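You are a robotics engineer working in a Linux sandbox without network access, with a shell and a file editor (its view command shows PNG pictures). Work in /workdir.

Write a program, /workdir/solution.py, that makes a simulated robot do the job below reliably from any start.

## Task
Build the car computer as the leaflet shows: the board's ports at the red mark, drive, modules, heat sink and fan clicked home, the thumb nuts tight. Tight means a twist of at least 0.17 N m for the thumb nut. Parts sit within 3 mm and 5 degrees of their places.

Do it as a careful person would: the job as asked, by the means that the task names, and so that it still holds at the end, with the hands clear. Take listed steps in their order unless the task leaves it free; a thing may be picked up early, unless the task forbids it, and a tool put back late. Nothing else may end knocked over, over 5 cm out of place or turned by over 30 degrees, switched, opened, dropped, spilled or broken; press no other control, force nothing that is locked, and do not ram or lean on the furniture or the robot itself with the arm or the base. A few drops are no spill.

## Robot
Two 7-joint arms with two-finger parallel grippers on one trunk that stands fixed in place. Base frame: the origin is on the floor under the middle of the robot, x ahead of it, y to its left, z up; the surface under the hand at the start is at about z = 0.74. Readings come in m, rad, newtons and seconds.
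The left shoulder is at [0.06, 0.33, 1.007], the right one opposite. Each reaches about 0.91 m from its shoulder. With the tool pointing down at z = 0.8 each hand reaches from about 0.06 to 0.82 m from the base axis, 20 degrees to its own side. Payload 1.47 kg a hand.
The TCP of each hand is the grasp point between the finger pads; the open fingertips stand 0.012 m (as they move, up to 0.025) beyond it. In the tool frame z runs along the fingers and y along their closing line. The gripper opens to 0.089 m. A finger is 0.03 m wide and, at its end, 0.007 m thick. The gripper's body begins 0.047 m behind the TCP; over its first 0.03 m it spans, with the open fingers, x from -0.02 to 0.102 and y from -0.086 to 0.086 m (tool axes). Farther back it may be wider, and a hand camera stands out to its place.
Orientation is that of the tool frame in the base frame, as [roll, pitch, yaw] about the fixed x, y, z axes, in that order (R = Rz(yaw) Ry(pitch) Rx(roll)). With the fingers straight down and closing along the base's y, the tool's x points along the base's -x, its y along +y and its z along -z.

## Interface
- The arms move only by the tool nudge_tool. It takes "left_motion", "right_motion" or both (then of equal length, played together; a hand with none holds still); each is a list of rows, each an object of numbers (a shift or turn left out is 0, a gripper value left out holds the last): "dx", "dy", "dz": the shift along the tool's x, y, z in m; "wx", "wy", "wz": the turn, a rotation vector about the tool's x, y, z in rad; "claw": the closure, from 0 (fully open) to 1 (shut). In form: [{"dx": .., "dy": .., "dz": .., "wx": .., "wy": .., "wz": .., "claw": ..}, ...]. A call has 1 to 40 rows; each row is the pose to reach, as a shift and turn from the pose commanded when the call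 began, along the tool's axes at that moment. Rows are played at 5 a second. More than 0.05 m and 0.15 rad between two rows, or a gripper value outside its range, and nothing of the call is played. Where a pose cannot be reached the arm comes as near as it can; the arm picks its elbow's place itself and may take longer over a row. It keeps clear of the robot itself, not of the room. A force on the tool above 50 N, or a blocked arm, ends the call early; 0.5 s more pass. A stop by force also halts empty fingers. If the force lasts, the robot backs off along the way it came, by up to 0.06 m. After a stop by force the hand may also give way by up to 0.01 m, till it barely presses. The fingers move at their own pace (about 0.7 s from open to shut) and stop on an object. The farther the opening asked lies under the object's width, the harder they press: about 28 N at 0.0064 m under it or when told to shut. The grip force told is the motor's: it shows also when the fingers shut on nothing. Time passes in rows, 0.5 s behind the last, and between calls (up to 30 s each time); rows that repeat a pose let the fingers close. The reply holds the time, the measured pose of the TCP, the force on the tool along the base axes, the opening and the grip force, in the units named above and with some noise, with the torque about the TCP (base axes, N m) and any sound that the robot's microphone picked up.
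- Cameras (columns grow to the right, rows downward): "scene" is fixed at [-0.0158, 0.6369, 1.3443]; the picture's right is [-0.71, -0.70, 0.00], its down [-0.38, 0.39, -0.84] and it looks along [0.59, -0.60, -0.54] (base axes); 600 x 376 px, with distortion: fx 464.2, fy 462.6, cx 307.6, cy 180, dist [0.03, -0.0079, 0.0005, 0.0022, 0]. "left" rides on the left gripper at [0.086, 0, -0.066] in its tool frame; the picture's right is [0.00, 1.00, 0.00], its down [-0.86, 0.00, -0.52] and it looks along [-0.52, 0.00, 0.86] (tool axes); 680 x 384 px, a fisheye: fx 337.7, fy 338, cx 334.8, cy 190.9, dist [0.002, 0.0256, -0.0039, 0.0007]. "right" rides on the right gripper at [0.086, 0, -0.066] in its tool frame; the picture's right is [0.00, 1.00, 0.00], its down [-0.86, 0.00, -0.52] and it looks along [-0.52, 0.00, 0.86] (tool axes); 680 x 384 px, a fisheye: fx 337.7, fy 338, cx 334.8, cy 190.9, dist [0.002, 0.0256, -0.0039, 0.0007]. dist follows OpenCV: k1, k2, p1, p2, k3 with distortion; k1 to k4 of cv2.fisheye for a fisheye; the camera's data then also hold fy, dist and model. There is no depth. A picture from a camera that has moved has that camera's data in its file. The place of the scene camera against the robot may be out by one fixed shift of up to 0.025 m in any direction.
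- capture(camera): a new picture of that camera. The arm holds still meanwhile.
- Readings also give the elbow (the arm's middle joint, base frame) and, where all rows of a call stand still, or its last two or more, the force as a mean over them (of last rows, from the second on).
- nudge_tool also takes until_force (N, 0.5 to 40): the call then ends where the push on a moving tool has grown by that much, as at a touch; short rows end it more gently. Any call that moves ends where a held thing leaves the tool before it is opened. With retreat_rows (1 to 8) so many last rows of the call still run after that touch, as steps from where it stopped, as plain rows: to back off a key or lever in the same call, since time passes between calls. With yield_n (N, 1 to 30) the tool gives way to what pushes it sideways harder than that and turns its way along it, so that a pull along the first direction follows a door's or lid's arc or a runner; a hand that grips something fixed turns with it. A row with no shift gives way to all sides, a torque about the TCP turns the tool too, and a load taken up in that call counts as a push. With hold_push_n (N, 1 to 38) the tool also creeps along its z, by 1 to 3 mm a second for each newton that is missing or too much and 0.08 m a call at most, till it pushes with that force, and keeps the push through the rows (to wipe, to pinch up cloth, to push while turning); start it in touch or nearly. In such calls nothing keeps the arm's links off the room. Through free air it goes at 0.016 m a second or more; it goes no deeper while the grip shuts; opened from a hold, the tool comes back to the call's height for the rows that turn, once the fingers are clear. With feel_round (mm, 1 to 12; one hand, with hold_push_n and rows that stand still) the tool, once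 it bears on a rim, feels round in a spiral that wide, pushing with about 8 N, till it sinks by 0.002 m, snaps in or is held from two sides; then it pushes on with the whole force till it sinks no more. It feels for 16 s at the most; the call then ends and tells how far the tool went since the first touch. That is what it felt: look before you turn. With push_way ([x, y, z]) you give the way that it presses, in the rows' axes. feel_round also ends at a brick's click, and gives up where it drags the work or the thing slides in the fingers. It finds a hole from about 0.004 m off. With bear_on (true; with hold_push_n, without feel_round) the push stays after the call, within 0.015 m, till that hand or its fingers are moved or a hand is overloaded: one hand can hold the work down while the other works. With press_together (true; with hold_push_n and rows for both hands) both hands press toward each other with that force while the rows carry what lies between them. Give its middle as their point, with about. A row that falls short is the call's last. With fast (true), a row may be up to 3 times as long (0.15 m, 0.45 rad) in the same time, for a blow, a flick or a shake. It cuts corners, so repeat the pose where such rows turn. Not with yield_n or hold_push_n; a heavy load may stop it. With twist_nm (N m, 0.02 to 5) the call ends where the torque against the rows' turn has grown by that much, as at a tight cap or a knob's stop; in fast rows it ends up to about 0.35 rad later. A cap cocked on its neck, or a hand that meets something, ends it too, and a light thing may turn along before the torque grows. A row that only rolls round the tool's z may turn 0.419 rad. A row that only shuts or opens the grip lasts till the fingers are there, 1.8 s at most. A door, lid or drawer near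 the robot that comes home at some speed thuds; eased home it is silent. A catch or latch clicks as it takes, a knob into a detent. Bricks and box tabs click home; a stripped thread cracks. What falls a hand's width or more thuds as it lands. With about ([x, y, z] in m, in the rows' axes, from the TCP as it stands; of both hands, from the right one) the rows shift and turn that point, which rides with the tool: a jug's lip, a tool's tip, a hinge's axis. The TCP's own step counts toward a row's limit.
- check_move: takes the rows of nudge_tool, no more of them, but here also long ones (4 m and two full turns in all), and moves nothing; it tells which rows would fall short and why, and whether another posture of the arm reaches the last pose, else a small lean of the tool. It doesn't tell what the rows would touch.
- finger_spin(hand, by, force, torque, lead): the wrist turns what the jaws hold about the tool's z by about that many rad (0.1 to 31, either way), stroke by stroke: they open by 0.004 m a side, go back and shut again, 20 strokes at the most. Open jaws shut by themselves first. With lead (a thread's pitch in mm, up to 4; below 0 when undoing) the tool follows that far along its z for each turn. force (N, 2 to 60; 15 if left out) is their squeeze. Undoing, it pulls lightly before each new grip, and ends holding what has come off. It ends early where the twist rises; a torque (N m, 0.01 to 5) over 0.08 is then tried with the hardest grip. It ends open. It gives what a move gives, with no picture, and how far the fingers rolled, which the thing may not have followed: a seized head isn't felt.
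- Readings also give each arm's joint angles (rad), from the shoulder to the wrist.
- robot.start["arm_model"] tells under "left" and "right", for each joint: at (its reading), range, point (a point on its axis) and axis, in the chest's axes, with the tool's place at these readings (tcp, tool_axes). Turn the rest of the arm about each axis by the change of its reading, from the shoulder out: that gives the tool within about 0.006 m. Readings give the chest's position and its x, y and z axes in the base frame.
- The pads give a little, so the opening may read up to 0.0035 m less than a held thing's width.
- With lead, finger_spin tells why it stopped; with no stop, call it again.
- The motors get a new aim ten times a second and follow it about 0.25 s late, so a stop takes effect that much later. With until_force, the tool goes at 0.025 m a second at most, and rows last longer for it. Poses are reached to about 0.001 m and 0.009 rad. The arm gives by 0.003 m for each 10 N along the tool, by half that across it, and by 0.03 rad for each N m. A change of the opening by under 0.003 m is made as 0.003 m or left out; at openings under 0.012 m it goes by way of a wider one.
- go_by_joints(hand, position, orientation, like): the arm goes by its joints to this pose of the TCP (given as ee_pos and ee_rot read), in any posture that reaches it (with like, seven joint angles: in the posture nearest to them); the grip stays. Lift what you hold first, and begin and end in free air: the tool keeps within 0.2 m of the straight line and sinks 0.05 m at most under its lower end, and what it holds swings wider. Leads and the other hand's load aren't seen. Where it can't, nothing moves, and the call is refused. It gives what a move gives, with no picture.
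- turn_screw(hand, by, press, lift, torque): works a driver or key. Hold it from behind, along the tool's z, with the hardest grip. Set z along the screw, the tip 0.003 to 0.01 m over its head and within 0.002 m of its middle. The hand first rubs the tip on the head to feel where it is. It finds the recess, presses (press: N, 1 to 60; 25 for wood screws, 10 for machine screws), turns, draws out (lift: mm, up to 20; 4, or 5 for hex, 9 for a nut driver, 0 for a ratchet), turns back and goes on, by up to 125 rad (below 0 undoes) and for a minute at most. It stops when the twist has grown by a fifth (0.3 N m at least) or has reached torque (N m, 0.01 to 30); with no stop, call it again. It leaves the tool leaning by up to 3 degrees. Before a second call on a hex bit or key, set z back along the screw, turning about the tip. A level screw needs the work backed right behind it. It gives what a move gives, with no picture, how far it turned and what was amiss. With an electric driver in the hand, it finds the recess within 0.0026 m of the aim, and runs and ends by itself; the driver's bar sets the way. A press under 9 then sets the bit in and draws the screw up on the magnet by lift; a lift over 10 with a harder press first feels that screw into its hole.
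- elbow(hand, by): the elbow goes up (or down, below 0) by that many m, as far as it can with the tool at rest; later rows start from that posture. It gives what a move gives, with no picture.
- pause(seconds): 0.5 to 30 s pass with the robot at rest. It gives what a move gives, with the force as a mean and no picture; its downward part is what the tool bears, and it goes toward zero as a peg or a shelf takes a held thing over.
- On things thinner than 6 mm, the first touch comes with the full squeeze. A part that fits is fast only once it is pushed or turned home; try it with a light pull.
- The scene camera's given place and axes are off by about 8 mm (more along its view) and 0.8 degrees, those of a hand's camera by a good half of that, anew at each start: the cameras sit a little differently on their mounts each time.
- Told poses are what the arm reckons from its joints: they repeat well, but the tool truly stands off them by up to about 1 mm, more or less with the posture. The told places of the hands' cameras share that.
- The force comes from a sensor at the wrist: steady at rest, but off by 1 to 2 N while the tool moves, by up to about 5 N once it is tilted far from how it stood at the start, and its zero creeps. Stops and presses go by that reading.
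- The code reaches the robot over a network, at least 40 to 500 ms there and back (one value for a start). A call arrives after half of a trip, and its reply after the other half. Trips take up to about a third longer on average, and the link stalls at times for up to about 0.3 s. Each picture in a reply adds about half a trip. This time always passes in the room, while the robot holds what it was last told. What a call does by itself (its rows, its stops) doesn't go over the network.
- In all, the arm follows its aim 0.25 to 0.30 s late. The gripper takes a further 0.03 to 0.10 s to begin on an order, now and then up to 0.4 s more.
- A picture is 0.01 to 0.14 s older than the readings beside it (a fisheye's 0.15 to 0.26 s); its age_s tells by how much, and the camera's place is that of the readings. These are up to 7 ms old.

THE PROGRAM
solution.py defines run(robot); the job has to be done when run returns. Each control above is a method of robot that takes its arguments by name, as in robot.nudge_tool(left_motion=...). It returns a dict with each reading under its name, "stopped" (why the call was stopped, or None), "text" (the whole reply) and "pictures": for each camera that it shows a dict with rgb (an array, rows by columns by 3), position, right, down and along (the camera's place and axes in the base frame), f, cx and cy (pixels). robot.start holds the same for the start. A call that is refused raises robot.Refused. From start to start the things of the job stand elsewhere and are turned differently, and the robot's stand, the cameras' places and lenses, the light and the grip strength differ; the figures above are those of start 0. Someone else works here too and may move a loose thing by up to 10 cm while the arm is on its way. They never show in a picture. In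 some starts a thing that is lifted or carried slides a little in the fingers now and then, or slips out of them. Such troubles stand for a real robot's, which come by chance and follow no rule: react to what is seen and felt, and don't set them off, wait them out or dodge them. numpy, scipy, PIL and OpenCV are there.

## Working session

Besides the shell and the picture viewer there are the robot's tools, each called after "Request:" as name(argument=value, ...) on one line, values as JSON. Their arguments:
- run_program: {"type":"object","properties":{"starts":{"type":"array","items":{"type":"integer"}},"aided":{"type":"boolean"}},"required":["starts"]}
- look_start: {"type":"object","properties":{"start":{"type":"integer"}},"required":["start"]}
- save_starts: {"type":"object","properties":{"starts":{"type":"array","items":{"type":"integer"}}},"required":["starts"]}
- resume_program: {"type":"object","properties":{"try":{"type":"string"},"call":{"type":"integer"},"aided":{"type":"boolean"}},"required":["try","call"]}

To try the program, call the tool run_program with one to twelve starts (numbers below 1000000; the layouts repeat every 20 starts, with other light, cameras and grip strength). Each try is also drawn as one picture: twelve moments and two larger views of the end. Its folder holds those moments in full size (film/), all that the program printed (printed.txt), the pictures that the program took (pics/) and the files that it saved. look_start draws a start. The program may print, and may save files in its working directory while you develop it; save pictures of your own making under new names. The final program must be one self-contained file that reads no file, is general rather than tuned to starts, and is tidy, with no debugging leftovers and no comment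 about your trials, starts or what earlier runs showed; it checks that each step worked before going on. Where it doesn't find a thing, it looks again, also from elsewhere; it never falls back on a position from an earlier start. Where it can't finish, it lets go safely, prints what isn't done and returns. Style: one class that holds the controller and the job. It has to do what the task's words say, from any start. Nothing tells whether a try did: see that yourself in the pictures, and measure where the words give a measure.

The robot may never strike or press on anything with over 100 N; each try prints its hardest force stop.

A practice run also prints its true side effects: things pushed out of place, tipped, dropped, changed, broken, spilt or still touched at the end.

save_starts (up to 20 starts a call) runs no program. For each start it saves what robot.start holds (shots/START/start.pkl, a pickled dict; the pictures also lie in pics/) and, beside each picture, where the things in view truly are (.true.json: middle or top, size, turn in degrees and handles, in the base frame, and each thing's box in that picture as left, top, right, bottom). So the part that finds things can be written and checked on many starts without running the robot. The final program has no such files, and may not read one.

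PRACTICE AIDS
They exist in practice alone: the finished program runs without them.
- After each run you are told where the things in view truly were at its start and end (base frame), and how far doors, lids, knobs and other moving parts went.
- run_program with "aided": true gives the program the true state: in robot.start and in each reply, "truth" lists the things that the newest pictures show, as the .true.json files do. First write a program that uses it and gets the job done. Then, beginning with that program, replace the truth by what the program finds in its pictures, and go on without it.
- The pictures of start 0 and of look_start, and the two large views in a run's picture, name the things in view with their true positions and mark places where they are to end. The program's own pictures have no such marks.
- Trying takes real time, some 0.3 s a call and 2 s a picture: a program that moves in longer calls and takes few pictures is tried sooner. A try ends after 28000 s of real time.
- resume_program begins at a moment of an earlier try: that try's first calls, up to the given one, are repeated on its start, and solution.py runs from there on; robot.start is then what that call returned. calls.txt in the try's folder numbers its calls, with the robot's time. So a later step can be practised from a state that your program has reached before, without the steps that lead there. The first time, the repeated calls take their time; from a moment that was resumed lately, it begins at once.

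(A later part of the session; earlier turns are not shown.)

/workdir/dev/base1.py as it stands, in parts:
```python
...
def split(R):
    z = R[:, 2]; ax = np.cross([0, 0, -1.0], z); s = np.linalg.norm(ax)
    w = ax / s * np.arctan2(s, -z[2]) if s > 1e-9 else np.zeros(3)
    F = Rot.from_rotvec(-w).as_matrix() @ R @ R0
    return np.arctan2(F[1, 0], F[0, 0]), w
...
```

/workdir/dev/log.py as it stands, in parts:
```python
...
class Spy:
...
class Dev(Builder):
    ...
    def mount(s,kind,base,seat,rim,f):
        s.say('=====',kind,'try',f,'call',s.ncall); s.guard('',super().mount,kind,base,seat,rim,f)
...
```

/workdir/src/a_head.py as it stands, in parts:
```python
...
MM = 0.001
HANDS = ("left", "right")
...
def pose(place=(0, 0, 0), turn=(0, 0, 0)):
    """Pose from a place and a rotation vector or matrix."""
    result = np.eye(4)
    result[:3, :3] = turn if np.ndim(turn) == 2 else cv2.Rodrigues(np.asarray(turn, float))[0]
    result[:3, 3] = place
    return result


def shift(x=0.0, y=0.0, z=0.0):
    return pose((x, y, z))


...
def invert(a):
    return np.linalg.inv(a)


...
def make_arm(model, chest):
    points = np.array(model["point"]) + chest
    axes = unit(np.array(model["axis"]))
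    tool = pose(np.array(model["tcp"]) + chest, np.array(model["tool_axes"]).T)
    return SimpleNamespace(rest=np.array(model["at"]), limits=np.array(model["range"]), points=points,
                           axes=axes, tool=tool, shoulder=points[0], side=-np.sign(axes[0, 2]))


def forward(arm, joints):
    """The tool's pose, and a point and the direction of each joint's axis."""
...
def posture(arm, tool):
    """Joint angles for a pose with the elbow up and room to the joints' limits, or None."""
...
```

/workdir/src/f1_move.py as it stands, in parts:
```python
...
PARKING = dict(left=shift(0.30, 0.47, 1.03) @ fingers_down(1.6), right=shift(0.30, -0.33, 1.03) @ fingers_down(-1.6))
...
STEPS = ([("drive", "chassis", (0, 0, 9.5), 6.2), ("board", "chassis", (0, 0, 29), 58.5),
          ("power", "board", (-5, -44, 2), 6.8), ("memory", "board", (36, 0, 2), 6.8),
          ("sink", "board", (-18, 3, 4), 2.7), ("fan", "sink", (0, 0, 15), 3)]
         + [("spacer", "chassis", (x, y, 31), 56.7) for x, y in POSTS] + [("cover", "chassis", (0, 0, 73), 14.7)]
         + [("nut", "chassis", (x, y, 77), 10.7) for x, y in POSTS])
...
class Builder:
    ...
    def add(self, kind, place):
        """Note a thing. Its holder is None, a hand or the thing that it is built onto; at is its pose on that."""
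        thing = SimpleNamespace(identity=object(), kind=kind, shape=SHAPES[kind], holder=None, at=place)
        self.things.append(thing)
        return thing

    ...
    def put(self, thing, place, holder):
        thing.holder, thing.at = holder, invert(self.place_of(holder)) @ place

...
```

```bash
cd /workdir; sed -n '/===== power try 0/,/===== power try 2/p' runs/014_start55/dev.txt | cut -c1-220; head -5 runs/014_start55/calls.txt | cut -c1-300; grep -n -i "refus" runs/014_start*/calls.txt | cut -c1-420 | head -20
```

```text
[ 212] ===== power try 0 call 130
[ 212] inspect power v 27
[ 228]   find power 0.59(0.70)[535 206 754]<[-1  0  1] y-1 t90/91> | rest [0.21, 0.21]
[ 228] take power left c9.2 w44 d5 slant 34/56 open 49/58 v29
[ 246]   last 0.62/120 [ 0.1  0.2 -0.5  0.5  0.2  0.1] <[-1  0  1] y-0 t90/91> w 44.0
[ 248] put [496.1 288.8 748. ] t0
[ 249] TROUBLE  go_by_joints was refused: it found no way there; nothing moved
[ 250] look_round [550.7 214.6 899.5] v 30
[ 270]   chassis [473.5 -36.2 739.2] -161.2 <[-1  1] y-0 t0/0>
[ 270] ===== power try 1 call 165
[ 270] put [520.3 198.3 753.8] t90
[ 281]   load 0.55/0.55/118  [-0.2  0.  -0.1 -0.  -0.4 -0. ] <[-1  0  1] y1 t90/90>
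[ 287] inspect power v 34
[ 304]   find power 0.58(0.69)[535 206 754]<[-2  0  1] y0 t90/91> | rest [0.25, 0.24]
[ 304] take power left c9.2 w44 d5 slant 34/56 open 49/58 v36
[ 322]   last 0.62/120 [-0.   0.1 -0.6  0.3  0.3  0.1] <[-2  0  1] y0 t90/91> w 44.0
[ 324] put [496.1 288.8 748. ] t0
[ 325] TROUBLE  go_by_joints was refused: it found no way there; nothing moved
[ 326] look_round [551.7 214.5 899.6] v 37
[ 344]   chassis [473.5 -36.2 739.2] -161.2 <[-1  1] y-0 t0/0>
[ 344] ===== power try 2 call 208
1 0.8 s nudge_tool
2 1.0 s capture
3 2.0 s nudge_tool
4 2.1 s capture
5 3.2 s elbow
```

```bash
cd /workdir; sed -n '/===== power try 0/,/===== memory try 0/p' runs/014_start41/dev.txt | cut -c1-220; echo; grep -B12 -A6 "TROUBLE  go_by" runs/014_start47/dev.txt | cut -c1-200;  echo; grep -B8 -A6 "TROUBLE  go_by" runs/014_start46/dev.txt | cut -c1-200; echo;  sed -n '/===== power try 0/,/===== power try 1/p' runs/014_start54/dev.txt | cut -c1-220
```

```text
[ 211] ===== power try 0 call 130
[ 211] inspect power v 27
[ 228]   find power 0.52(0.65)[563 222 766]<[-1  0  2] y-0 t0/0> | rest [0.15]
[ 228] take power left c0.1 w10 d15 slant 0/0 open 24/24 v29
[ 248]   last 0.78/74 [ 0.  -0.   0.1 -0.3  0.   0.5] <[-1  0  2] y0 t0/0> w 10.0
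[ 254]     ! 158 go_by_joints stopped (left hand): the held thing left the tool; the commanded pose is now the measured one
[ 254] TROUBLE  stopped (left hand): the held thing left the tool; the commanded pose is now the measured one
[ 255] look_round [571.6 139.4 872. ] v 30
[ 271]   find power 0.59(0.77)[553 138 746]<[-1  0  1] y-0 t90/91> | rest [0.32, 0.25]
[ 271]   chassis [560.2  27.9 740.2] 174.8 <[0 0] y-0 t0/0>
[ 271] ===== power try 1 call 169
[ 271] inspect power v 33
[ 294]   find power 0.53(0.67)[553 138 746]<[-1  0  1] y-1 t90/91> | rest [0.25, 0.25]
[ 294] take power left c4.7 w44 d6 slant 22/22 open 58/58 v35
[ 318]   last 0.77/101 [ 0.2  0.3  0.3 -0.5 -0.4 -0. ] <[-1  0  1] y-0 t91/91> w 44.0
[ 320] put [419.7  27.9 745. ] t90
[ 327]   load 0.74/0.74/76  [-0.1 -0.2  0.1  0.1  0.1 -0. ] <[-1  0  1] y0 t90/90>
[ 333] inspect power v 37
[ 350]   find power 0.59(0.69)[408  16 746]<[-1  0  1] y-0 t90/91> | rest [0.28, 0.22]
[ 350] take power right c6.6 w44 d6 slant 45/45 open 58/58 v39
[ 376]   last 0.43/122 [-0.4  0.9 -0.  -0.2 -0.1  0.1] <[-1  0  1] y-0 t90/91> w 44.0
[ 378] put [394.7 -72.1 740. ] t0
[ 380] TROUBLE  go_by_joints was refused: it found no way there; nothing moved
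[ 381] look_round [393.3   0.4 900.4] v 40
[ 381] TROUBLE in recover go_by_joints was refused: it found no way there; nothing moved
[ 382] look_round [393.6   0.6 900.2] v 40
[ 382] TROUBLE in recover go_by_joints was refused: it found no way there; nothing moved
[ 383] look_round [393.6   0.6 900.2] v 40
[ 383] TROUBLE in recover go_by_joints was refused: it found no way there; nothing moved
[ 383] SKIP power
[ 383] put [420.   28.  745.7] t90
[ 389]   load 0.56/0.61/114  [-0.7 -0.   0.4 -0.  -0.3  0. ] <[0 0 1] y-0 t90/91>
[ 400] ===== memory try 0 call 244

[ 937]   load 0.48/0.38/24  [ 1.4  0.1 -2.1  0.   2.1 -0. ] <[-1  0  1] t0/180>
[ 937]   base v77 0.82/257 [-0.1  0.  -0.   0. ] <[0 1] y0 t0/0>
[ 947]     down [-0.2  0.1 42.9] F [-0.7  0.8  0.2] M [-10 -13  -1]
[ 951]     push 2.5 r0.7 [-0.  -0.  34.8] F [-1.4  0.7 -0.1] M [-12  -5  -1]
[ 954]     down [-0.1 -0.   1. ] F [-0.2  0.5  0.4] M [-5 -5 -1]
[ 959]   confirm v78 0.75/66 [-0.5 -0.1  1.7  0.  -1.1 -0. ] <[0 0 2] t1/180> seat <[-1  0  0] t0/180>
[ 959] ===== spacer try 0 call 530
[ 959] inspect spacer v 79
[ 979]   find spacer 0.71(0.79)[ 601 -294  748]<[0 0 2] t91/90> | rest [0.2, 0.13]
[ 979] take spacer right c4.7 w14 d5 slant 21/67 open 28/28 v81
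[1003]   last 0.82/66 [-0.7  0.1 -0.5  0.2 -0.2  0. ] <[0 0 1] t89/90> w 12.9
[1005] put [ 495.5 -124.4  748. ] t0
[1008] TROUBLE  go_by_joints was refused: it found no way there; nothing moved
[1009] look_round [ 603.  -314.1  939.7] v 82
[1034]   chassis [494.2  75.6 740. ] -7.8 <[0 1] y0 t0/0>
[1034] ===== spacer try 1 call 570
[1034] put [ 598.8 -272.9  747.3] t89
[1047]   load 0.61/0.61/33  [-0.1  0.  -0.3 -0.  -0.6 -0. ] <[0 1 0] t89/89>
[1054] inspect spacer v 86

[2426]     ! 1082 finger_spin fingers rolled: 3.595 | strokes: 4 | stopped: the twist at the wrist rose to the torque asked for
[2429]   confirm v167 0.89/54 [ 0.2  0.2  0.8 -0.2  0.6  0. ] <[0 0 1] t1/0> seat <[0 0 0] t0/0>
[2429] ===== nut try 0 call 1085
[2429] inspect nut v 168
[2447]   find nut 0.67(0.76)[ 573 -292  751]<[0 1 0] t46/47> | rest []
[2447] take nut right c1.1 w25 d8 slant 12/34 open 39/39 v170
[2467]   last 0.87/48 [-0.3 -0.1 -1.1  0.   0.  -0. ] <[0 1 0] t46/47> w 24.4
[2469] put [ 494.9 -162.9  740. ] t0
[2470] TROUBLE  go_by_joints was refused: it found no way there; nothing moved
[2473] look_round [ 572.9 -308.6  869.5] v 171
[2495]   chassis [626.4  87.1 739.7] 113.6 <[-1  0] y1 t0/0>
[2495] ===== nut try 1 call 1119
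[2495] put [ 572.8 -286.9  746.1] t46
[2508]   load 0.59/0.69/43 SLID [-1.1  0.1  0.9  0.  -3.8  0. ] <[0 2 0] t49/47>
[2514] inspect nut v 175

[ 253] ===== power try 0 call 127
[ 253] inspect power v 27
[ 275]   find power 0.59(0.71)[625 255 753]<[0 0 0] y0 t90/91> | rest [0.23, 0.22]
[ 275] take power left c6.9 w44 d5 slant 45/45 open 58/58 v29
[ 302]   last 0.61/124 [-0.2  0.8 -0.1 -0.1 -0.1 -0. ] <[0 0 0] y0 t90/91> w 43.9
[ 304] put [445.7 194.  740. ] t0
[ 305] TROUBLE  go_by_joints was refused: it found no way there; nothing moved
[ 308] look_round [621.6 243.3 869.5] v 30
[ 332]   chassis [651.1  19.  739.6] -94.9 <[-1  0] y0 t0/0>
[ 332] ===== power try 1 call 166
```

```bash
cd /workdir; cat dev/mkstate.py dev/exp4.py dev/e.py; cat dev/smoke.py dev/fake.py dev/sm.sh
```

```text
# usage: mkstate.py run_dir view  -> dev/state.py (lets a Dev be rebuilt in a resumed run)
exec(open('dev/dims.py').read())
import base64
d,i=sys.argv[1],int(sys.argv[2]); L=pickle.load(open(d+'/log.pkl','rb')); n=int(d.split('start')[1])%20
st=pickle.load(open(f'shots/{n}/start.pkl','rb'))
S=dict(things=[(k,p.tolist(),h) for k,p,h in L['views'][i]['things']],tool=L['views'][i]['tool'].tolist(),eyes={h:(e.mount.tolist(),[w.tolist() for w in e.wood]) for h,e in L['eyes'].items()},offsets={h:o.tolist() for h,o in L['offsets'].items()},arm=st['arm_model'],chest=list(st['chest position']))
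open('dev/state.py','w').write('\nSTATE='+repr(S)+'''
def revive(robot):
    robot.start['arm_model']=STATE['arm']; robot.start['chest position']=STATE['chest']; s=Dev(robot); s.things=[]
    for h in HANDS: s.eyes[h].mount=np.array(STATE['eyes'][h][0]); s.eyes[h].wood=[np.array(w) for w in STATE['eyes'][h][1]]; s.offsets[h]=np.array(STATE['offsets'][h])
    T=[s.add(k,np.array(p)) for k,p,h in STATE['things']]; s.room,s.chassis=T[:2]; s.mats=T[2:4]
    for t,(k,p,h) in zip(T,STATE['things']):
        if h in HANDS: t.holder=h; t.at=invert(np.array(STATE['tool']))@t.at; t.grip=SimpleNamespace(width=s.opening(h))
        elif h: s.put(t,np.array(p),next(o for o in T if o.kind==h))
    return s
''')

def run(robot):
    global LOG
    import sys; LOG=sys.stdout
    s=revive(robot); h='left'; load=s.held(h); base=next(t for t in s.things if t.kind=='board'); seat=shift(.036,0,.002)
    seat=min(alike('memory',seat),key=lambda p:np.abs(invert(s.place_of(base)@p)@s.place_of(load)-np.eye(4))[:3,:3].sum()); s.cur=(load,base,seat); s.tag='x'
    s.aim(h,base)
    def feel(r,f):
        s.play(h,[{}]*3,hold_push_n=f,feel_round=r); s.where('feel',h)
    def touch(x,y):
        s.settle(h,s.place_of(base)@seat@shift(x*MM,y*MM,.0093)@invert(load.at)); s.where('start',h)
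        s.move(h,shift(z=-0.012)@s.tool(h),0.003,until_force=3.5,yield_n=2); s.where('touch',h)
    exec(EXP)
    s.push(h,1); s.aim(h,base); s.let_go(h,0.012); print([(t["centre"],t["yaw"],t["tilt"]) for t in robot.capture(camera=h).get("truth",[]) if t["name"] in("memory module","main board","computer chassis")])
EXP="s.settle(h,s.place_of(base)@seat@shift(2*MM,-3.5*MM,.011)@invert(load.at)); s.where(0,h); feel(5,26)"
exec(open('dev/t9.py').read().rsplit("if __name__",1)[0])
n=int(sys.argv[1]); s0=scene(n)
exec(open('dev/log.py').read().replace("open('dev.txt','w')","sys.stdout").replace("'log.pkl'","'/tmp/log.pkl'"))
def _fit(shape,place,*a,**k): return SimpleNamespace(pose=place,match=0.8,count=100)
def _detect(kind,views,region,others,ground,hints=()): return [SimpleNamespace(pose=h,match=.8,score=.8) for h in hints[:1]]
def fins_along_y(p,v): return p
class F2(Fake):
    def set(s,h,T,q): super().set(h,T,q); s.r['text']=''; s.r['clock']+=1; return s.r
    def nudge_tool(s,**k):
        import io,contextlib
        with contextlib.redirect_stdout(io.StringIO()): super().nudge_tool(**k)
        h='left' if 'left_motion' in k else 'right'
        if k[h+'_motion'][0].get('claw')==1: s.r[h+'_gripper_width']=W[0]
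        if k.get('hold_push_n',0)>20: s.r['text']='heard: snap'
        return s.r
    def go_by_joints(s,hand,position,orientation,like): return s.set(hand,pose(position,Rotation.from_euler('xyz',orientation).as_matrix()),like)
    def finger_spin(s,**k): s.r=dict(s.r,stopped='the torque'); return s.r
    def elbow(s,**k): return s.r
W=[0]
class S(Dev):
    def take(s,p,v): W[0]=p.grip.width; super().take(p,v)
    def get_to_know(s):
        s.things,s.mats,s.room,s.chassis=s0.things,s0.mats,s0.room,s0.chassis
        for h in HANDS: s.eyes[h].wood=[np.array([5,.23,-.35])]; s.park(h)
    def chassis_places(s,*a): return []
S(Spy(F2(n%20))).build()
# kinematic stand-in for the robot (no pictures)
class Fake:
    class Refused(Exception): pass
    def __init__(s,n):
        s.start=pickle.load(open(f'shots/{n}/start.pkl','rb')); s.r=dict(s.start); s.n=0
        s.arms={h:make_arm(s.start['arm_model'][h],np.array(s.start['chest position'])) for h in HANDS}
    def set(s,h,T,q):
        s.r=dict(s.r); s.r[h+'_ee_pos']=T[:3,3]; s.r[h+'_ee_rot']=Rotation.from_matrix(T[:3,:3]).as_euler('xyz'); s.r['stopped']=None
        if q is not None: s.r[h+'_joint angles']=q
        return s.r
    def go_by_joints(s,hand,position,orientation,like):
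        print('   go',hand,np.array(position),np.array(like)); return s.set(hand,pose(position,Rotation.from_euler('xyz',orientation).as_matrix()),like)
    def nudge_tool(s,**k):
        h='left' if 'left_motion' in k else 'right'; rows=k[h+'_motion']; d=np.array([rows[-1].get(x,0) for x in ROW_KEYS])
        T=pose(s.r[h+'_ee_pos'],Rotation.from_euler('xyz',s.r[h+'_ee_rot']).as_matrix())@pose(d[:3],d[3:])
        if d.any(): print('   nudge',h,T[:3,3])
        s.set(h,T,posture(s.arms[h],T))
        if 'claw' in rows[0]: s.r[h+'_gripper_width']=(1-rows[0]['claw'])*FULL_OPENING
        return s.r
    def capture(s,camera): return s.start
export OMP_NUM_THREADS=1; while [ $# -gt 0 ]; do (python3 dev/smoke.py $1 > /tmp/a.txt 2>&1 & python3 dev/smoke.py $2 > /tmp/b.txt 2>&1; wait); for f in a b; do echo "-- $1"; grep -v "^\[ *[0-9]*\]   \|inspect\|=====\|take [a-z]* [a-z]* c[01]" /tmp/$f.txt | cut -c1-120 | head -14; shift; done; done
```

```bash
cd /workdir; cat > dev/replay.py <<'EOF'
# offline: rebuild a Builder from a logged view and run parts of the job on the fake robot
exec(open('dev/dims.py').read()); exec(open('dev/fake.py').read())
exec(open('dev/log.py').read().replace("open('dev.txt','w')","sys.stdout").replace("'log.pkl'","'/tmp/log.pkl'"))
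REAL=_fit,_detect
def blind():
    global _fit,_detect,fins_along_y
    def _fit(shape,place,*a,**k): return SimpleNamespace(pose=place,match=0.8,count=100)
    def _detect(kind,views,region,others,ground,hints=()): return [SimpleNamespace(pose=h,match=.8,score=.8) for h in hints[:1]]
    def fins_along_y(p,v): return p
W=[0]
class F2(Fake):
    def set(s,h,T,q): super().set(h,T,q); s.r['text']=''; s.r['clock']+=1; return s.r
    def nudge_tool(s,**k):
        import io,contextlib
        with contextlib.redirect_stdout(io.StringIO()): super().nudge_tool(**k)
        h='left' if 'left_motion' in k else 'right'
        if k[h+'_motion'][0].get('claw')==1: s.r[h+'_gripper_width']=W[0]
        if k.get('hold_push_n',0)>20: s.r['text']='heard: snap'
        return s.r
    def go_by_joints(s,hand,position,orientation,like):
        q0=np.array(s.r[hand+'_joint angles']); q1=np.array(like); P=np.array([forward(s.arms[hand],q)[0][:3,3] for q in np.linspace(q0,q1,41)])
        d=P[-1]-P[0]; t=np.clip((P-P[0])@d/(d@d+1e-12),0,1); dev=np.linalg.norm(P-P[0]-t[:,None]*d,axis=1).max(); sag=min(P[0,2],P[-1,2])-P[:,2].min()
        if sag>0.02 or dev>0.1 or VERB: print('   GO',hand,'sag %.0f dev %.0f'%(sag*1e3,dev*1e3),q0,q1,P[0]*1e3,P[-1]*1e3)
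        return s.set(hand,pose(position,Rotation.from_euler('xyz',orientation).as_matrix()),like)
    def finger_spin(s,**k): s.r=dict(s.r,stopped='the torque'); return s.r
    def elbow(s,**k): return s.r
VERB=False
class S(Dev):
    def take(s,p,v): W[0]=p.grip.width; super().take(p,v)
    def chassis_places(s,*a): return []
def revive(d,i,cls=S):
    L=pickle.load(open(d+'/log.pkl','rb')); n=int(d.split('start')[1])%20; f=F2(n); s=cls(Spy(f)); s.things=[]; s.views=[]
    for h in HANDS:
        s.eyes[h]=L['eyes'][h]; s.state=f.set(h,PARKING[h],posture(s.arms[h],PARKING[h]))
    v=L['views'][i]; T=[s.add(k,p) for k,p,h in v['things']]; s.room,s.chassis=T[:2]; s.mats=T[2:4]
    s.state=f.set(v['hand'],v['tool'],posture(s.arms[v['hand']],v['tool'])); f.r[v['hand']+'_gripper_width']=v['opening']
    for t,(k,p,h) in zip(T,v['things']):
        if h in HANDS: t.holder=h; t.at=invert(v['tool'])@t.at; t.grip=SimpleNamespace(width=v['opening'])
        elif h: s.put(t,p,next(o for o in T if o.kind==h))
    return s
def step(s,k,f=0):
    kind,onto,seat,rim=STEPS[k]; s.mount(kind,next(t for t in s.things if t.kind==onto),shift(*np.array(seat)*MM),rim*MM,f)
EOF
cat > /tmp/t1.py <<'EOF'
exec(open('dev/replay.py').read()); blind()
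for d,i,k in (('55',28,2),('54',28,2),('41',38,2),('43',32,2),('47',80,9),('46',169,14)):
    print('##',d); s=revive('runs/014_start'+d,i)
    try: step(s,k)
    except RuntimeError as e: print(e)
EOF
OMP_NUM_THREADS=1 python3 /tmp/t1.py 2>&1 | grep -E "##|GO|take|put|Error|line"
```

```text
## 55
[  12] take power left c9.2 w44 d5 slant 34/56 open 49/58 v2
[  21] put [496.1 288.8 748. ] t0
   GO left sag 77 dev 83 [0.  0.6 0.1 1.4 0.3 1.6 0.5] [ 0.3 -0.   0.   3.   0.3 -0.8 -0.1] [550.2 214.8 900. ] [471.5 288.8 900. ]
[  38] take power left c0.1 w10 d15 slant 0/0 open 24/24 v6
## 54
[  12] take power left c7.2 w44 d5 slant 34/56 open 58/58 v2
[  21] put [595.7 319.  748. ] t0
   GO left sag 60 dev 67 [ 0.5  0.4 -0.1  1.8 -0.6  1.1 -1.2] [ 0.1  0.2 -0.   2.7  0.1 -0.7 -0. ] [619.  238.4 900. ] [571.1 319.  900. ]
   GO left sag 38 dev 41 [ 0.1  0.2 -0.   2.8  0.1 -0.9 -0. ] [ 0.1  0.3 -0.   2.  -0.1  0.8 -2.2] [533.6 319.  870. ] [585.6 309.  870. ]
[  38] take power left c0.1 w10 d15 slant 0/0 open 24/24 v6
## 41
[  12] take power right c6.6 w44 d6 slant 45/45 open 58/58 v2
[  22] put [394.7 -72.1 740. ] t0
   GO right sag 68 dev 74 [ 0.8 -0.1 -0.   2.8 -0.  -0.4  0. ] [ 0.9  0.6 -0.   1.5 -0.2  1.8 -0.3] [392.9   1.1 900. ] [403.6 -50.7 900. ]
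[  39] take power left c0.3 w10 d15 slant 0/0 open 24/24 v6
   GO left sag 0 dev 128 [-0.5 -0.7 -0.   2.5  0.   1.4 -2.1] [0.9 0.3 0.  2.  0.  0.9 0.5] [ 300.  470. 1030.] [394.7 -72.1 870. ]
## 43
[  12] take power left c6.6 w44 d6 slant 45/45 open 58/58 v2
[  21] put [471.8 254.8 740. ] t0
   GO left sag 37 dev 140 [ 0.1 -0.  -0.   2.4  1.4  0.2 -1.6] [ 0.4  0.5 -0.   1.5 -0.3  1.9 -0.4] [587.6 316.6 940.1] [488.1 238.5 940. ]
[  38] take power left c0.0 w10 d15 slant 0/0 open 24/24 v6
## 47
[  12] take spacer right c4.7 w14 d5 slant 22/67 open 28/28 v2
[  21] put [ 495.5 -124.4  748. ] t0
   GO right sag 68 dev 89 [-0.2  0.3  0.1  1.7  0.4  1.2  1.2] [ 0.5  0.1 -0.   2.9  0.1 -1.  -0. ] [ 603.4 -312.3  940. ] [ 474.7 -133.   940. ]
   GO right sag 74 dev 81 [ 0.5  0.3 -0.   3.   0.1 -1.3  0. ] [0.4 0.2 0.  2.  0.1 1.  0.7] [ 436.3 -149.   900. ] [ 506.  -128.8  900. ]
[  38] take spacer right c1.5 w14 d15 slant 0/0 open 28/22 v6
## 46
[  12] take nut right c0.5 w25 d11 slant 0/0 open 39/39 v2
```

```bash
cd /workdir; for k in 45 56; do head -12 runs/014_start$k/dev.txt | cut -c1-250; head -22 runs/014_start$k/calls.txt | tr '\n' ';'; echo; done; python3 - <<'EOF'
import pickle,numpy as np
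np.set_printoptions(precision=2,suppress=True,linewidth=200)
for n in range(20):
    s=pickle.load(open(f'shots/{n}/start.pkl','rb'))
    print(n,np.array(s['right_ee_pos']),np.array(s['right_elbow']),np.array(s['right_joint angles']),'| L',np.array(s['left_ee_pos']),np.array(s['left_elbow']))
EOF
for k in 41 43 45 46 47 49 50 53 54 55 56 59; do grep -c "elbow" runs/014_start$k/dev.txt | tr '\n' ' '; done; wc -l runs/014_start45/dev.txt; sed -n 20,30p runs/014_start45/dev.txt | cut -c1-250
```

```text
[   3]     ! 5 elbow left hand out of reach, approached as far as the arm can: row 1
[   4]     ! 6 elbow right hand out of reach, approached as far as the arm can: row 1
[   8]     ! 8 go_by_joints the right forearm leant on something, up to 44 N | stops so far: 1 | stopped (right hand): the arm was blocked (forearm on something outside); the commanded pose is now the measured one
[   8] TROUBLE at start stopped (right hand): the arm was blocked (forearm on something outside); the commanded pose is now the measured one
[   8]     ! 9 nudge_tool the right forearm leant on something, up to 14 N | stops so far: 1
[   9]     ! 10 nudge_tool the right forearm leant on something, up to 13 N | stops so far: 1
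[  10]     ! 12 nudge_tool the right forearm leant on something, up to 13 N | stops so far: 1
[  11]     ! 14 elbow left hand out of reach, approached as far as the arm can: row 1 | the right forearm leant on something, up to 13 N | stops so far: 1
[  12]     ! 15 elbow right hand out of reach, approached as far as the arm can: row 1 | the right forearm leant on something, up to 13 N | stops so far: 1
[  14]     ! 16 go_by_joints the right forearm leant on something, up to 42 N | hardest press of base, trunk or arm so far: 37 N | stops so far: 2 | stopped (right hand): the arm was blocked (forearm on something outside); the commanded pose is now t
[  14] TROUBLE at start stopped (right hand): the arm was blocked (forearm on something outside); the commanded pose is now the measured one
[  15]     ! 17 nudge_tool hardest press of base, trunk or arm so far: 37 N | stops so far: 2
1 0.8 s nudge_tool;2 0.9 s capture;3 1.8 s nudge_tool;4 1.9 s capture;5 2.9 s elbow;6 3.8 s elbow;7 6.2 s go_by_joints;8 7.5 s go_by_joints;9 8.4 s nudge_tool;10 9.2 s nudge_tool;11 9.3 s capture;12 10.2 s nudge_tool;13 10.3 s capture;14 11.3 s elbow;15 12.2 s elbow;16 14.1 s go_by_joints;17 14.9 s nudge_tool;18 15.8 s nudge_tool;19 16.0 s capture;20 16.9 s nudge_tool;21 17.0 s capture;22 18.1 s elbow;
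[   3]     ! 5 elbow left hand out of reach, approached as far as the arm can: row 1
[   4]     ! 6 elbow right hand out of reach, approached as far as the arm can: row 1
[  12]     ! 8 go_by_joints the right forearm leant on something, up to 59 N | hardest press of base, trunk or arm so far: 50 N | stops so far: 1 | stopped (right hand): the arm was blocked (forearm on something outside); the commanded pose is now th
[  12] TROUBLE at start stopped (right hand): the arm was blocked (forearm on something outside); the commanded pose is now the measured one
[  13]     ! 9 nudge_tool hardest press of base, trunk or arm so far: 50 N | stops so far: 1
[  14]     ! 10 nudge_tool hardest press of base, trunk or arm so far: 50 N | stops so far: 1
[  14]     ! 12 nudge_tool hardest press of base, trunk or arm so far: 50 N | stops so far: 1
[  15]     ! 14 elbow left hand out of reach, approached as far as the arm can: row 1 | hardest press of base, trunk or arm so far: 50 N | stops so far: 1
[  16]     ! 15 elbow right hand out of reach, approached as far as the arm can: row 1 | hardest press of base, trunk or arm so far: 50 N | stops so far: 1
[  18]     ! 16 go_by_joints hardest press of base, trunk or arm so far: 50 N | stops so far: 1
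[  22]     ! 17 go_by_joints hardest press of base, trunk or arm so far: 50 N | stops so far: 1
[  23]     ! 18 nudge_tool hardest press of base, trunk or arm so far: 50 N | stops so far: 1
1 0.8 s nudge_tool;2 0.9 s capture;3 1.7 s nudge_tool;4 1.8 s capture;5 2.7 s elbow;6 3.6 s elbow;7 9.5 s go_by_joints;8 11.8 s go_by_joints;9 12.6 s nudge_tool;10 13.5 s nudge_tool;11 13.5 s capture;12 14.4 s nudge_tool;13 14.4 s capture;14 15.4 s elbow;15 16.3 s elbow;16 18.0 s go_by_joints;17 21.7 s go_by_joints;18 22.6 s nudge_tool;19 22.7 s capture;20 24.4 s go_by_joints;21 25.2 s nudge_tool;22 25.3 s capture;
0 [ 0.39 -0.25  1.11] [-0.01 -0.39  1.29] [ 0.55 -0.47 -0.23  2.06 -0.1   1.54 -2.79] | L [0.38 0.09 1.11] [0.05 0.35 1.3 ]
1 [ 0.43 -0.23  1.03] [ 0.06 -0.43  1.29] [ 1.16 -0.43 -0.75  2.17 -0.3   1.31 -2.6 ] | L [0.38 0.11 1.11] [0.03 0.35 1.3 ]
2 [ 0.36 -0.16  1.09] [ 0.01 -0.39  1.29] [ 0.78 -0.45 -0.19  2.13 -0.08  1.46 -2.53] | L [0.38 0.11 1.09] [0.04 0.37 1.3 ]
3 [ 0.45 -0.25  1.01] [ 0.04 -0.37  1.3 ] [ 0.66 -0.3  -0.41  2.21 -0.13  1.21 -2.83] | L [0.45 0.11 1.02] [0.08 0.32 1.3 ]
4 [ 0.35 -0.18  1.11] [ 0.02 -0.45  1.28] [ 1.09 -0.58 -0.42  2.1  -0.23  1.59 -2.41] | L [0.39 0.05 1.1 ] [0.06 0.32 1.31]
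5 [ 0.45 -0.22  1.01] [ 0.05 -0.37  1.3 ] [ 0.69 -0.27 -0.38  2.18 -0.11  1.22 -2.78] | L [0.38 0.09 1.11] [0.05 0.35 1.3 ]
6 [ 0.4  -0.24  1.08] [-0.   -0.39  1.29] [ 0.59 -0.46 -0.25  2.13 -0.11  1.46 -2.77] | L [0.44 0.15 1.03] [0.06 0.34 1.3 ]
7 [ 0.42 -0.19  1.05] [ 0.05 -0.39  1.3 ] [ 1.   -0.35 -0.53  2.1  -0.18  1.35 -2.6 ] | L [0.44 0.14 1.05] [0.07 0.37 1.3 ]
8 [ 0.5  -0.31  1.02] [ 0.11 -0.13  1.22] [-1.6  -0.84  1.2   1.99  0.77  1.54  2.56] | L [0.37 0.11 1.1 ] [0.04 0.38 1.3 ]
9 [ 0.39 -0.25  1.11] [ 0.06 -0.49  1.26] [ 1.33 -0.7  -0.72  2.05 -0.43  1.65 -2.43] | L [0.39 0.06 1.11] [0.06 0.33 1.3 ]
10 [ 0.36 -0.16  1.1 ] [ 0.   -0.4   1.29] [ 0.75 -0.47 -0.18  2.08 -0.08  1.51 -2.54] | L [0.43 0.16 1.02] [0.06 0.35 1.3 ]
11 [ 0.34 -0.2   1.11] [-0.03 -0.39  1.28] [ 0.53 -0.56 -0.06  2.13 -0.03  1.57 -2.66] | L [0.45 0.11 1.02] [0.08 0.32 1.3 ]
12 [ 0.4  -0.23  1.08] [ 0.02 -0.43  1.28] [ 0.96 -0.51 -0.52  2.12 -0.25  1.48 -2.62] | L [0.46 0.06 0.99] [0.11 0.3  1.3 ]
13 [ 0.36 -0.29  1.11] [-0.02 -0.44  1.27] [ 0.79 -0.64 -0.43  2.12 -0.25  1.61 -2.71] | L [0.44 0.14 1.06] [0.07 0.35 1.3 ]
14 [ 0.35 -0.18  1.11] [ 0.02 -0.45  1.28] [ 1.09 -0.58 -0.43  2.1  -0.23  1.59 -2.41] | L [0.38 0.09 1.06] [0.05 0.36 1.3 ]
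15 [ 0.44 -0.37  1.08] [ 0.04 -0.22  1.28] [-1.07 -0.48  0.74  2.03  0.32  1.49  2.72] | L [ 0.46 -0.01  1.04] [0.14 0.27 1.29]
16 [ 0.45 -0.26  1.02] [ 0.04 -0.37  1.3 ] [ 0.65 -0.31 -0.41  2.18 -0.13  1.25 -2.84] | L [0.43 0.17 1.04] [0.05 0.36 1.3 ]
17 [ 0.4  -0.22  1.06] [ 0.01 -0.38  1.3 ] [ 0.6  -0.42 -0.24  2.17 -0.1   1.38 -2.75] | L [0.42 0.18 1.04] [0.04 0.37 1.3 ]
18 [ 0.46 -0.27  1.01] [ 0.05 -0.38  1.3 ] [ 0.82 -0.29 -0.59  2.15 -0.17  1.24 -2.84] | L [0.37 0.12 1.11] [0.04 0.39 1.3 ]
19 [ 0.42 -0.19  1.03] [ 0.04 -0.39  1.3 ] [ 0.88 -0.35 -0.44  2.16 -0.15  1.3  -2.64] | L [0.44 0.13 1.02] [0.07 0.34 1.3 ]
2 2 6 2 2 2 2 2 2 2 4 2 953 runs/014_start45/dev.txt
[  29]     ! 28 go_by_joints hardest press of base, trunk or arm so far: 37 N | stops so far: 2
[  30]     ! 29 nudge_tool hardest press of base, trunk or arm so far: 37 N | stops so far: 2
[  33]     ! 31 go_by_joints hardest press of base, trunk or arm so far: 37 N | stops so far: 2
[  34]     ! 32 nudge_tool hardest press of base, trunk or arm so far: 37 N | stops so far: 2
[  36]     ! 34 go_by_joints hardest press of base, trunk or arm so far: 37 N | stops so far: 2
[  37]     ! 35 nudge_tool hardest press of base, trunk or arm so far: 37 N | stops so far: 2
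[  37] calib right 0.84 [531.3  72.7 739.2] [ 2.4  2.2  0.3 -0.4  0.3 -0.2]
[  41]     ! 37 go_by_joints hardest press of base, trunk or arm so far: 37 N | stops so far: 2
[  43]     ! 38 nudge_tool hardest press of base, trunk or arm so far: 37 N | stops so far: 2
[  46]     ! 40 go_by_joints hardest press of base, trunk or arm so far: 37 N | stops so far: 2
[  46]     ! 41 nudge_tool hardest press of base, trunk or arm so far: 37 N | stops so far: 2
```

Request:
save_starts(starts=[45,56,41,43,46,47,49,50,53,54,55,59])

```text
shots/45: start.pkl, pics/000_scene.true.json, pics/000_right.true.json, pics/000_left.true.json
shots/56: start.pkl, pics/000_scene.true.json, pics/000_right.true.json, pics/000_left.true.json
shots/41: start.pkl, pics/000_scene.true.json, pics/000_right.true.json, pics/000_left.true.json
shots/43: start.pkl, pics/000_scene.true.json, pics/000_right.true.json, pics/000_left.true.json
shots/46: start.pkl, pics/000_scene.true.json, pics/000_right.true.json, pics/000_left.true.json
shots/47: start.pkl, pics/000_scene.true.json, pics/000_right.true.json, pics/000_left.true.json
shots/49: start.pkl, pics/000_scene.true.json, pics/000_right.true.json, pics/000_left.true.json
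shots/50: start.pkl, pics/000_scene.true.json, pics/000_right.true.json, pics/000_left.true.json
shots/53: start.pkl, pics/000_scene.true.json, pics/000_right.true.json, pics/000_left.true.json
shots/54: start.pkl, pics/000_scene.true.json, pics/000_right.true.json, pics/000_left.true.json
shots/55: start.pkl, pics/000_scene.true.json, pics/000_right.true.json, pics/000_left.true.json
shots/59: start.pkl, pics/000_scene.true.json, pics/000_right.true.json, pics/000_left.true.json
```

```bash
cd /workdir; ls runs/014_start45 runs/014_start45/film; cat runs/014_start45/printed.txt | head
```

```text
runs/014_start45:
calls.txt
dev.txt
film
film.png
log.pkl
pics
printed.txt
solution.py

runs/014_start45/film:
00_0s.png
01_36s.png
02_110s.png
03_162s.png
04_250s.png
05_356s.png
06_550s.png
07_752s.png
08_931s.png
09_1144s.png
10_1524s.png
11_1784s.png
The computer is built.
```

```bash
cd /workdir; cat > /tmp/t2.py <<'EOF'
exec(open('dev/dims.py').read())
import os
for n in [45,56,41,43,46,47,49,50,53,54,55,59]+list(range(20)):
    s=pickle.load(open(f'shots/{n}/start.pkl','rb')); arm=make_arm(s['arm_model']['right'],np.array(s['chest position']))
    q0=np.array(s['right_joint angles']); q1=posture(arm,PARKING['right'])
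    Y=np.array([forward(arm,q)[1][:,1] for q in np.linspace(q0,q1,21)])
    w=None
    if n>40:
        L=pickle.load(open(f'runs/014_start{n}/log.pkl','rb')); w=L['views'][-1]['things'][0][1][:2,3]
    print(n,np.array(s['right_ee_pos']),np.array(s['right_elbow']),q0,'min y',Y.min(0)[3:],'now',Y[0].min().round(2),w)
print(q1,forward(arm,q1)[1])
EOF
python3 /tmp/t2.py
```

```text
45 [ 0.43 -0.18  1.07] [ 0.05 -0.38  1.3 ] [ 0.98 -0.31 -0.5   2.03 -0.15  1.39 -2.61] min y [-0.4  -0.33 -0.33 -0.33] now -0.4 [ 0.35 -0.5 ]
56 [ 0.42 -0.2   1.08] [ 0.04 -0.39  1.3 ] [ 0.86 -0.37 -0.42  2.05 -0.15  1.43 -2.65] min y [-0.4  -0.33 -0.33 -0.33] now -0.41 [ 0.45 -0.5 ]
41 [ 0.39 -0.25  1.05] [ 0.01 -0.44  1.28] [ 0.93 -0.56 -0.53  2.24 -0.28  1.4  -2.62] min y [-0.44 -0.33 -0.33 -0.33] now -0.46 [ 0.34 -0.55]
43 [ 0.47 -0.24  1.02] [ 0.07 -0.39  1.3 ] [ 1.01 -0.28 -0.72  2.11 -0.19  1.25 -2.77] min y [-0.41 -0.34 -0.34 -0.33] now -0.4 [ 0.4 -0.5]
46 [ 0.41 -0.22  1.07] [ 0.01 -0.38  1.3 ] [ 0.6  -0.41 -0.24  2.14 -0.09  1.4  -2.74] min y [-0.38 -0.33 -0.33 -0.33] now -0.4 [ 0.44 -0.5 ]
47 [ 0.43 -0.27  1.03] [ 0.02 -0.39  1.3 ] [ 0.64 -0.38 -0.41  2.21 -0.16  1.28 -2.84] min y [-0.39 -0.33 -0.33 -0.33] now -0.4 [ 0.3 -0.5]
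49 [ 0.4  -0.37  1.11] [ 0.03 -0.18  1.26] [-1.14 -0.66  0.68  2.03  0.4   1.65  2.6 ] min y [-0.33 -0.33 -0.33 -0.37] now -0.37 [ 0.4 -0.6]
50 [ 0.42 -0.2   1.02] [ 0.03 -0.39  1.3 ] [ 0.82 -0.37 -0.41  2.21 -0.15  1.27 -2.66] min y [-0.4  -0.33 -0.33 -0.33] now -0.41 [ 0.3 -0.5]
53 [ 0.39 -0.24  1.09] [ 0.02 -0.44  1.28] [ 0.96 -0.54 -0.52  2.11 -0.26  1.51 -2.62] min y [-0.44 -0.33 -0.33 -0.33] now -0.45 [ 0.29 -0.55]
54 [ 0.41 -0.22  1.09] [ 0.05 -0.44  1.28] [ 1.15 -0.51 -0.63  2.04 -0.29  1.52 -2.55] min y [-0.44 -0.33 -0.33 -0.33] now -0.46 [ 0.4  -0.55]
55 [ 0.38 -0.27  1.11] [ 0.05 -0.51  1.25] [ 1.29 -0.77 -0.69  2.09 -0.46  1.68 -2.44] min y [-0.51 -0.34 -0.34 -0.33] now -0.53 [ 0.3 -0.6]
59 [ 0.38 -0.26  1.09] [-0.02 -0.39  1.29] [ 0.49 -0.51 -0.21  2.14 -0.1   1.5  -2.83] min y [-0.39 -0.33 -0.33 -0.33] now -0.4 [ 0.24 -0.5 ]
0 [ 0.39 -0.25  1.11] [-0.01 -0.39  1.29] [ 0.55 -0.47 -0.23  2.06 -0.1   1.54 -2.79] min y [-0.39 -0.33 -0.33 -0.33] now -0.4 None
1 [ 0.43 -0.23  1.03] [ 0.06 -0.43  1.29] [ 1.16 -0.43 -0.75  2.17 -0.3   1.31 -2.6 ] min y [-0.43 -0.34 -0.34 -0.33] now -0.44 None
2 [ 0.36 -0.16  1.09] [ 0.01 -0.39  1.29] [ 0.78 -0.45 -0.19  2.13 -0.08  1.46 -2.53] min y [-0.4  -0.33 -0.33 -0.33] now -0.42 None
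3 [ 0.45 -0.25  1.01] [ 0.04 -0.37  1.3 ] [ 0.66 -0.3  -0.41  2.21 -0.13  1.21 -2.83] min y [-0.38 -0.33 -0.33 -0.33] now -0.38 None
4 [ 0.35 -0.18  1.11] [ 0.02 -0.45  1.28] [ 1.09 -0.58 -0.42  2.1  -0.23  1.59 -2.41] min y [-0.45 -0.33 -0.33 -0.33] now -0.47 None
5 [ 0.45 -0.22  1.01] [ 0.05 -0.37  1.3 ] [ 0.69 -0.27 -0.38  2.18 -0.11  1.22 -2.78] min y [-0.38 -0.33 -0.33 -0.33] now -0.38 None
6 [ 0.4  -0.24  1.08] [-0.   -0.39  1.29] [ 0.59 -0.46 -0.25  2.13 -0.11  1.46 -2.77] min y [-0.39 -0.33 -0.33 -0.33] now -0.4 None
7 [ 0.42 -0.19  1.05] [ 0.05 -0.39  1.3 ] [ 1.   -0.35 -0.53  2.1  -0.18  1.35 -2.6 ] min y [-0.41 -0.33 -0.33 -0.33] now -0.42 None
8 [ 0.5  -0.31  1.02] [ 0.11 -0.13  1.22] [-1.6  -0.84  1.2   1.99  0.77  1.54  2.56] min y [-0.33 -0.33 -0.33 -0.33] now -0.33 None
9 [ 0.39 -0.25  1.11] [ 0.06 -0.49  1.26] [ 1.33 -0.7  -0.72  2.05 -0.43  1.65 -2.43] min y [-0.49 -0.33 -0.33 -0.33] now -0.51 None
10 [ 0.36 -0.16  1.1 ] [ 0.   -0.4   1.29] [ 0.75 -0.47 -0.18  2.08 -0.08  1.51 -2.54] min y [-0.4  -0.33 -0.33 -0.33] now -0.42 None
11 [ 0.34 -0.2   1.11] [-0.03 -0.39  1.28] [ 0.53 -0.56 -0.06  2.13 -0.03  1.57 -2.66] min y [-0.39 -0.33 -0.33 -0.33] now -0.41 None
12 [ 0.4  -0.23  1.08] [ 0.02 -0.43  1.28] [ 0.96 -0.51 -0.52  2.12 -0.25  1.48 -2.62] min y [-0.43 -0.33 -0.33 -0.33] now -0.45 None
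13 [ 0.36 -0.29  1.11] [-0.02 -0.44  1.27] [ 0.79 -0.64 -0.43  2.12 -0.25  1.61 -2.71] min y [-0.44 -0.33 -0.33 -0.33] now -0.45 None
14 [ 0.35 -0.18  1.11] [ 0.02 -0.45  1.28] [ 1.09 -0.58 -0.43  2.1  -0.23  1.59 -2.41] min y [-0.45 -0.33 -0.33 -0.33] now -0.47 None
15 [ 0.44 -0.37  1.08] [ 0.04 -0.22  1.28] [-1.07 -0.48  0.74  2.03  0.32  1.49  2.72] min y [-0.33 -0.34 -0.34 -0.37] now -0.37 None
16 [ 0.45 -0.26  1.02] [ 0.04 -0.37  1.3 ] [ 0.65 -0.31 -0.41  2.18 -0.13  1.25 -2.84] min y [-0.38 -0.33 -0.33 -0.33] now -0.38 None
17 [ 0.4  -0.22  1.06] [ 0.01 -0.38  1.3 ] [ 0.6  -0.42 -0.24  2.17 -0.1   1.38 -2.75] min y [-0.38 -0.33 -0.33 -0.33] now -0.4 None
18 [ 0.46 -0.27  1.01] [ 0.05 -0.38  1.3 ] [ 0.82 -0.29 -0.59  2.15 -0.17  1.24 -2.84] min y [-0.39 -0.34 -0.34 -0.33] now -0.39 None
19 [ 0.42 -0.19  1.03] [ 0.04 -0.39  1.3 ] [ 0.88 -0.35 -0.44  2.16 -0.15  1.3  -2.64] min y [-0.4  -0.33 -0.33 -0.33] now -0.41 None
[ 0.   -0.85 -0.    2.54  0.    1.45 -1.54] [[ 0.06 -0.33  1.01]
 [ 0.06 -0.33  1.01]
 [-0.16 -0.33  1.2 ]
 [-0.13 -0.33  1.24]
 [ 0.22 -0.33  1.28]
 [ 0.22 -0.33  1.28]
 [ 0.3  -0.33  1.18]]
```

View /workdir/runs/014_start45/film/00_0s.png

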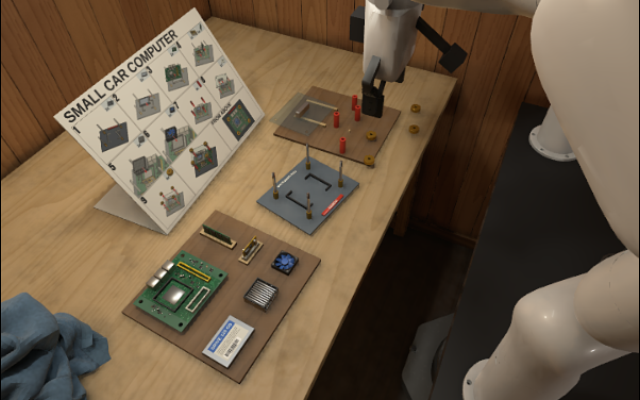

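```bash
cd /workdir; cat > solution.py <<'EOF'
import numpy as np
np.set_printoptions(precision=2,suppress=True,linewidth=200)
def run(robot):
    def show(t,r): print(t,r['clock'],np.array(r['right_ee_pos']),np.array(r['right_ee_rot']),np.array(r['right_joint angles']),np.array(r['right_elbow']),r.get('stopped'))
    show('start',robot.start)
    r=robot.go_by_joints(hand='right',position=[0.30,-0.33,1.03],orientation=[np.pi,0,np.pi-1.6],like=[0,-0.85,0,2.54,0,1.45,-1.54]); show('go',r); print(r['text'][-600:])
EOF
```

```text
(no output)
```

Request:
resume_program(try="014_start45", call=7)

```text
start 45: the program ran to its end; ended at 8 s after 1 calls; force stops 0; side effects: none; picture: runs/016_start45/film.png
truly, at the start (base frame, m): computer chassis middle [0.532, 0.073, 0.784], turned 78.0 degrees; main board middle [0.633, 0.391, 0.766], turned -94.0 degrees; clear cover middle [0.662, -0.154, 0.768], turned 85.0 degrees; red spacer middle [0.516, -0.076, 0.769], turned 127.0 degrees; red spacer middle [0.568, -0.155, 0.769], turned 28.0 degrees; red spacer middle [0.53, -0.201, 0.769], turned -90.0 degrees; red spacer middle [0.554, -0.238, 0.769], turned -165.0 degrees; disk drive middle [0.501, 0.437, 0.753], turned -94.0 degrees; heat sink middle [0.494, 0.34, 0.757], turned -94.0 degrees; cooling fan middle [0.489, 0.26, 0.754], turned -94.0 degrees; memory module middle [0.64, 0.265, 0.763], turned -94.0 degrees; power module middle [0.563, 0.265, 0.764], turned -94.0 degrees; thumb nut middle [0.445, -0.068, 0.755], turned 118.0 degrees; thumb nut middle [0.472, -0.149, 0.755], turned -90.0 degrees; thumb nut middle [0.386, -0.225, 0.747], turned 64.0 degrees; thumb nut middle [0.408, -0.307, 0.747], turned -62.0 degrees
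truly, at the end (base frame, m): computer chassis middle [0.532, 0.073, 0.784], turned 78.0 degrees; main board middle [0.633, 0.391, 0.766], turned -94.0 degrees; clear cover middle [0.662, -0.154, 0.768], turned 85.0 degrees; red spacer middle [0.516, -0.076, 0.769], turned 127.0 degrees; red spacer middle [0.568, -0.155, 0.769], turned 28.0 degrees; red spacer middle [0.53, -0.201, 0.769], turned -90.0 degrees; red spacer middle [0.554, -0.238, 0.769], turned -165.0 degrees; disk drive middle [0.501, 0.437, 0.753], turned -94.0 degrees; heat sink middle [0.494, 0.34, 0.757], turned -94.0 degrees; cooling fan middle [0.489, 0.26, 0.754], turned -94.0 degrees; memory module middle [0.64, 0.265, 0.763], turned -94.0 degrees; power module middle [0.563, 0.265, 0.764], turned -94.0 degrees; thumb nut middle [0.445, -0.068, 0.755], turned 118.0 degrees; thumb nut middle [0.472, -0.149, 0.755], turned -90.0 degrees; thumb nut middle [0.386, -0.225, 0.747], turned 64.0 degrees; thumb nut middle [0.408, -0.307, 0.747], turned -62.0 degrees
start 6.2 [ 0.43 -0.17  1.07] [ 3.14 -0.   -3.14] [ 0.98 -0.31 -0.5   2.03 -0.15  1.39 -2.61] [ 0.05 -0.38  1.3 ] None
go 8.3 [ 0.4  -0.23  1.06] [ 3.12 -0.04  2.72] [ 0.63 -0.45 -0.29  2.18 -0.08  1.4  -2.34] [ 0.   -0.39  1.29] stopped (right hand): the arm was blocked; the commanded pose is now the measured one
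pos: [0.3969, -0.2285, 1.0614]
right_ee_rot: [3.115, -0.035, 2.724]
right_force: [0.1, -0.2, -0.1]
right_moment: [0.03, 0.01, 0.0]
right_gripper_width: 0.0887
right_gripper_force: 0.1
right_joint angles: [0.627, -0.447, -0.288, 2.18, -0.08, 1.398, -2.344]
right_elbow: [0.003, -0.39, 1.293]
the right forearm leant on something, up to 59 N
chest position: [0.0, -0.0001, 1.0072]
chest axes: [[1.0, 0.0, 0.0], [0.0, 1.0, -0.0001], [0.0, 0.0001, 1.0]]
hardest press of base, trunk or arm so far: 50 N
stops so far: 1
stopped (right hand): the arm was blocked; the commanded pose is now the measured one
```

```bash
cd /workdir; cat > /tmp/t2.py <<'EOF'
exec(open('dev/dims.py').read())
np.set_printoptions(precision=3)
s=pickle.load(open(f'shots/45/start.pkl','rb')); arm=make_arm(s['arm_model']['right'],np.array(s['chest position']))
T,P,A=forward(arm,np.array([0.627, -0.447, -0.288, 2.18, -0.08, 1.398, -2.344])); print(P,A)
def ext(q):
    T,P,A=forward(arm,q); return P[3,1]-0.1*abs(A[3,1])
print(ext([0.627, -0.447, -0.288, 2.18, -0.08, 1.398, -2.344]))
for n in [45,56,41,43,46,47,49,50,53,54,55,59]:
    s=pickle.load(open(f'shots/{n}/start.pkl','rb')); q0=np.array(s['right_joint angles']); q1=posture(arm,PARKING['right'])
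    L=pickle.load(open(f'runs/014_start{n}/log.pkl','rb')); w=L['views'][-1]['things'][0][1][1,3]
    qm=posture(arm,shift(*np.array(s['right_ee_pos'])-PARKING['right'][:3,3])@PARKING['right'])
    f=lambda a,b: min(ext(q) for q in np.linspace(a,b,21))-w
    print(n,'%.3f start %.3f direct %.3f | legs %.3f %.3f'%(w,ext(q0)-w,f(q0,q1),f(q0,qm),f(qm,q1)))
# all views: least room
for n in [45,56,43,46,47,50,59]:
    L=pickle.load(open(f'runs/014_start{n}/log.pkl','rb')); w=L['views'][-1]['things'][0][1][1,3]; E=[]
    for v in L['views'][2:]:
        if v['hand']=='right':
            q=posture(arm,v['tool'])
            if q is not None: E.append((ext(q)-w,forward(arm,q)[1][4:,1].min()-w))
    print(n,np.min(E,0))
EOF
python3 /tmp/t2.py
```

```text
[[ 0.06  -0.33   1.007]
 [ 0.06  -0.33   1.007]
 [-0.043 -0.404  1.271]
 [ 0.003 -0.39   1.293]
 [ 0.331 -0.266  1.309]
 [ 0.331 -0.266  1.309]
 [ 0.4   -0.234  1.211]] [[ 0.     0.     1.   ]
 [-0.587  0.81   0.   ]
 [-0.35  -0.254  0.902]
 [-0.355  0.927  0.123]
 [ 0.911  0.372 -0.176]
 [-0.371  0.928  0.044]
 [-0.021  0.04  -0.999]]
-0.4824989153465924
45 -0.499 start 0.030 direct 0.005 | legs 0.030 0.049
56 -0.498 start 0.019 direct 0.005 | legs 0.019 0.048
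41 -0.550 start 0.024 direct 0.023 | legs 0.024 0.101
43 -0.499 start 0.020 direct -0.002 | legs 0.020 0.058
46 -0.500 start 0.028 direct 0.022 | legs 0.028 0.050
47 -0.503 start 0.022 direct 0.017 | legs 0.022 0.063
49 -0.602 start 0.342 direct 0.172 | legs 0.181 0.172
50 -0.503 start 0.025 direct 0.012 | legs 0.025 0.053
53 -0.552 start 0.031 direct 0.029 | legs 0.031 0.103
54 -0.550 start 0.030 direct 0.022 | legs 0.030 0.100
55 -0.599 start 0.027 direct 0.026 | legs 0.027 0.151
59 -0.503 start 0.022 direct 0.022 | legs 0.022 0.055
45 [0.053 0.109]
56 [0.049 0.204]
43 [0.07  0.178]
46 [0.046 0.125]
47 [0.038 0.109]
50 [0.064 0.195]
59 [0.031 0.156]
```

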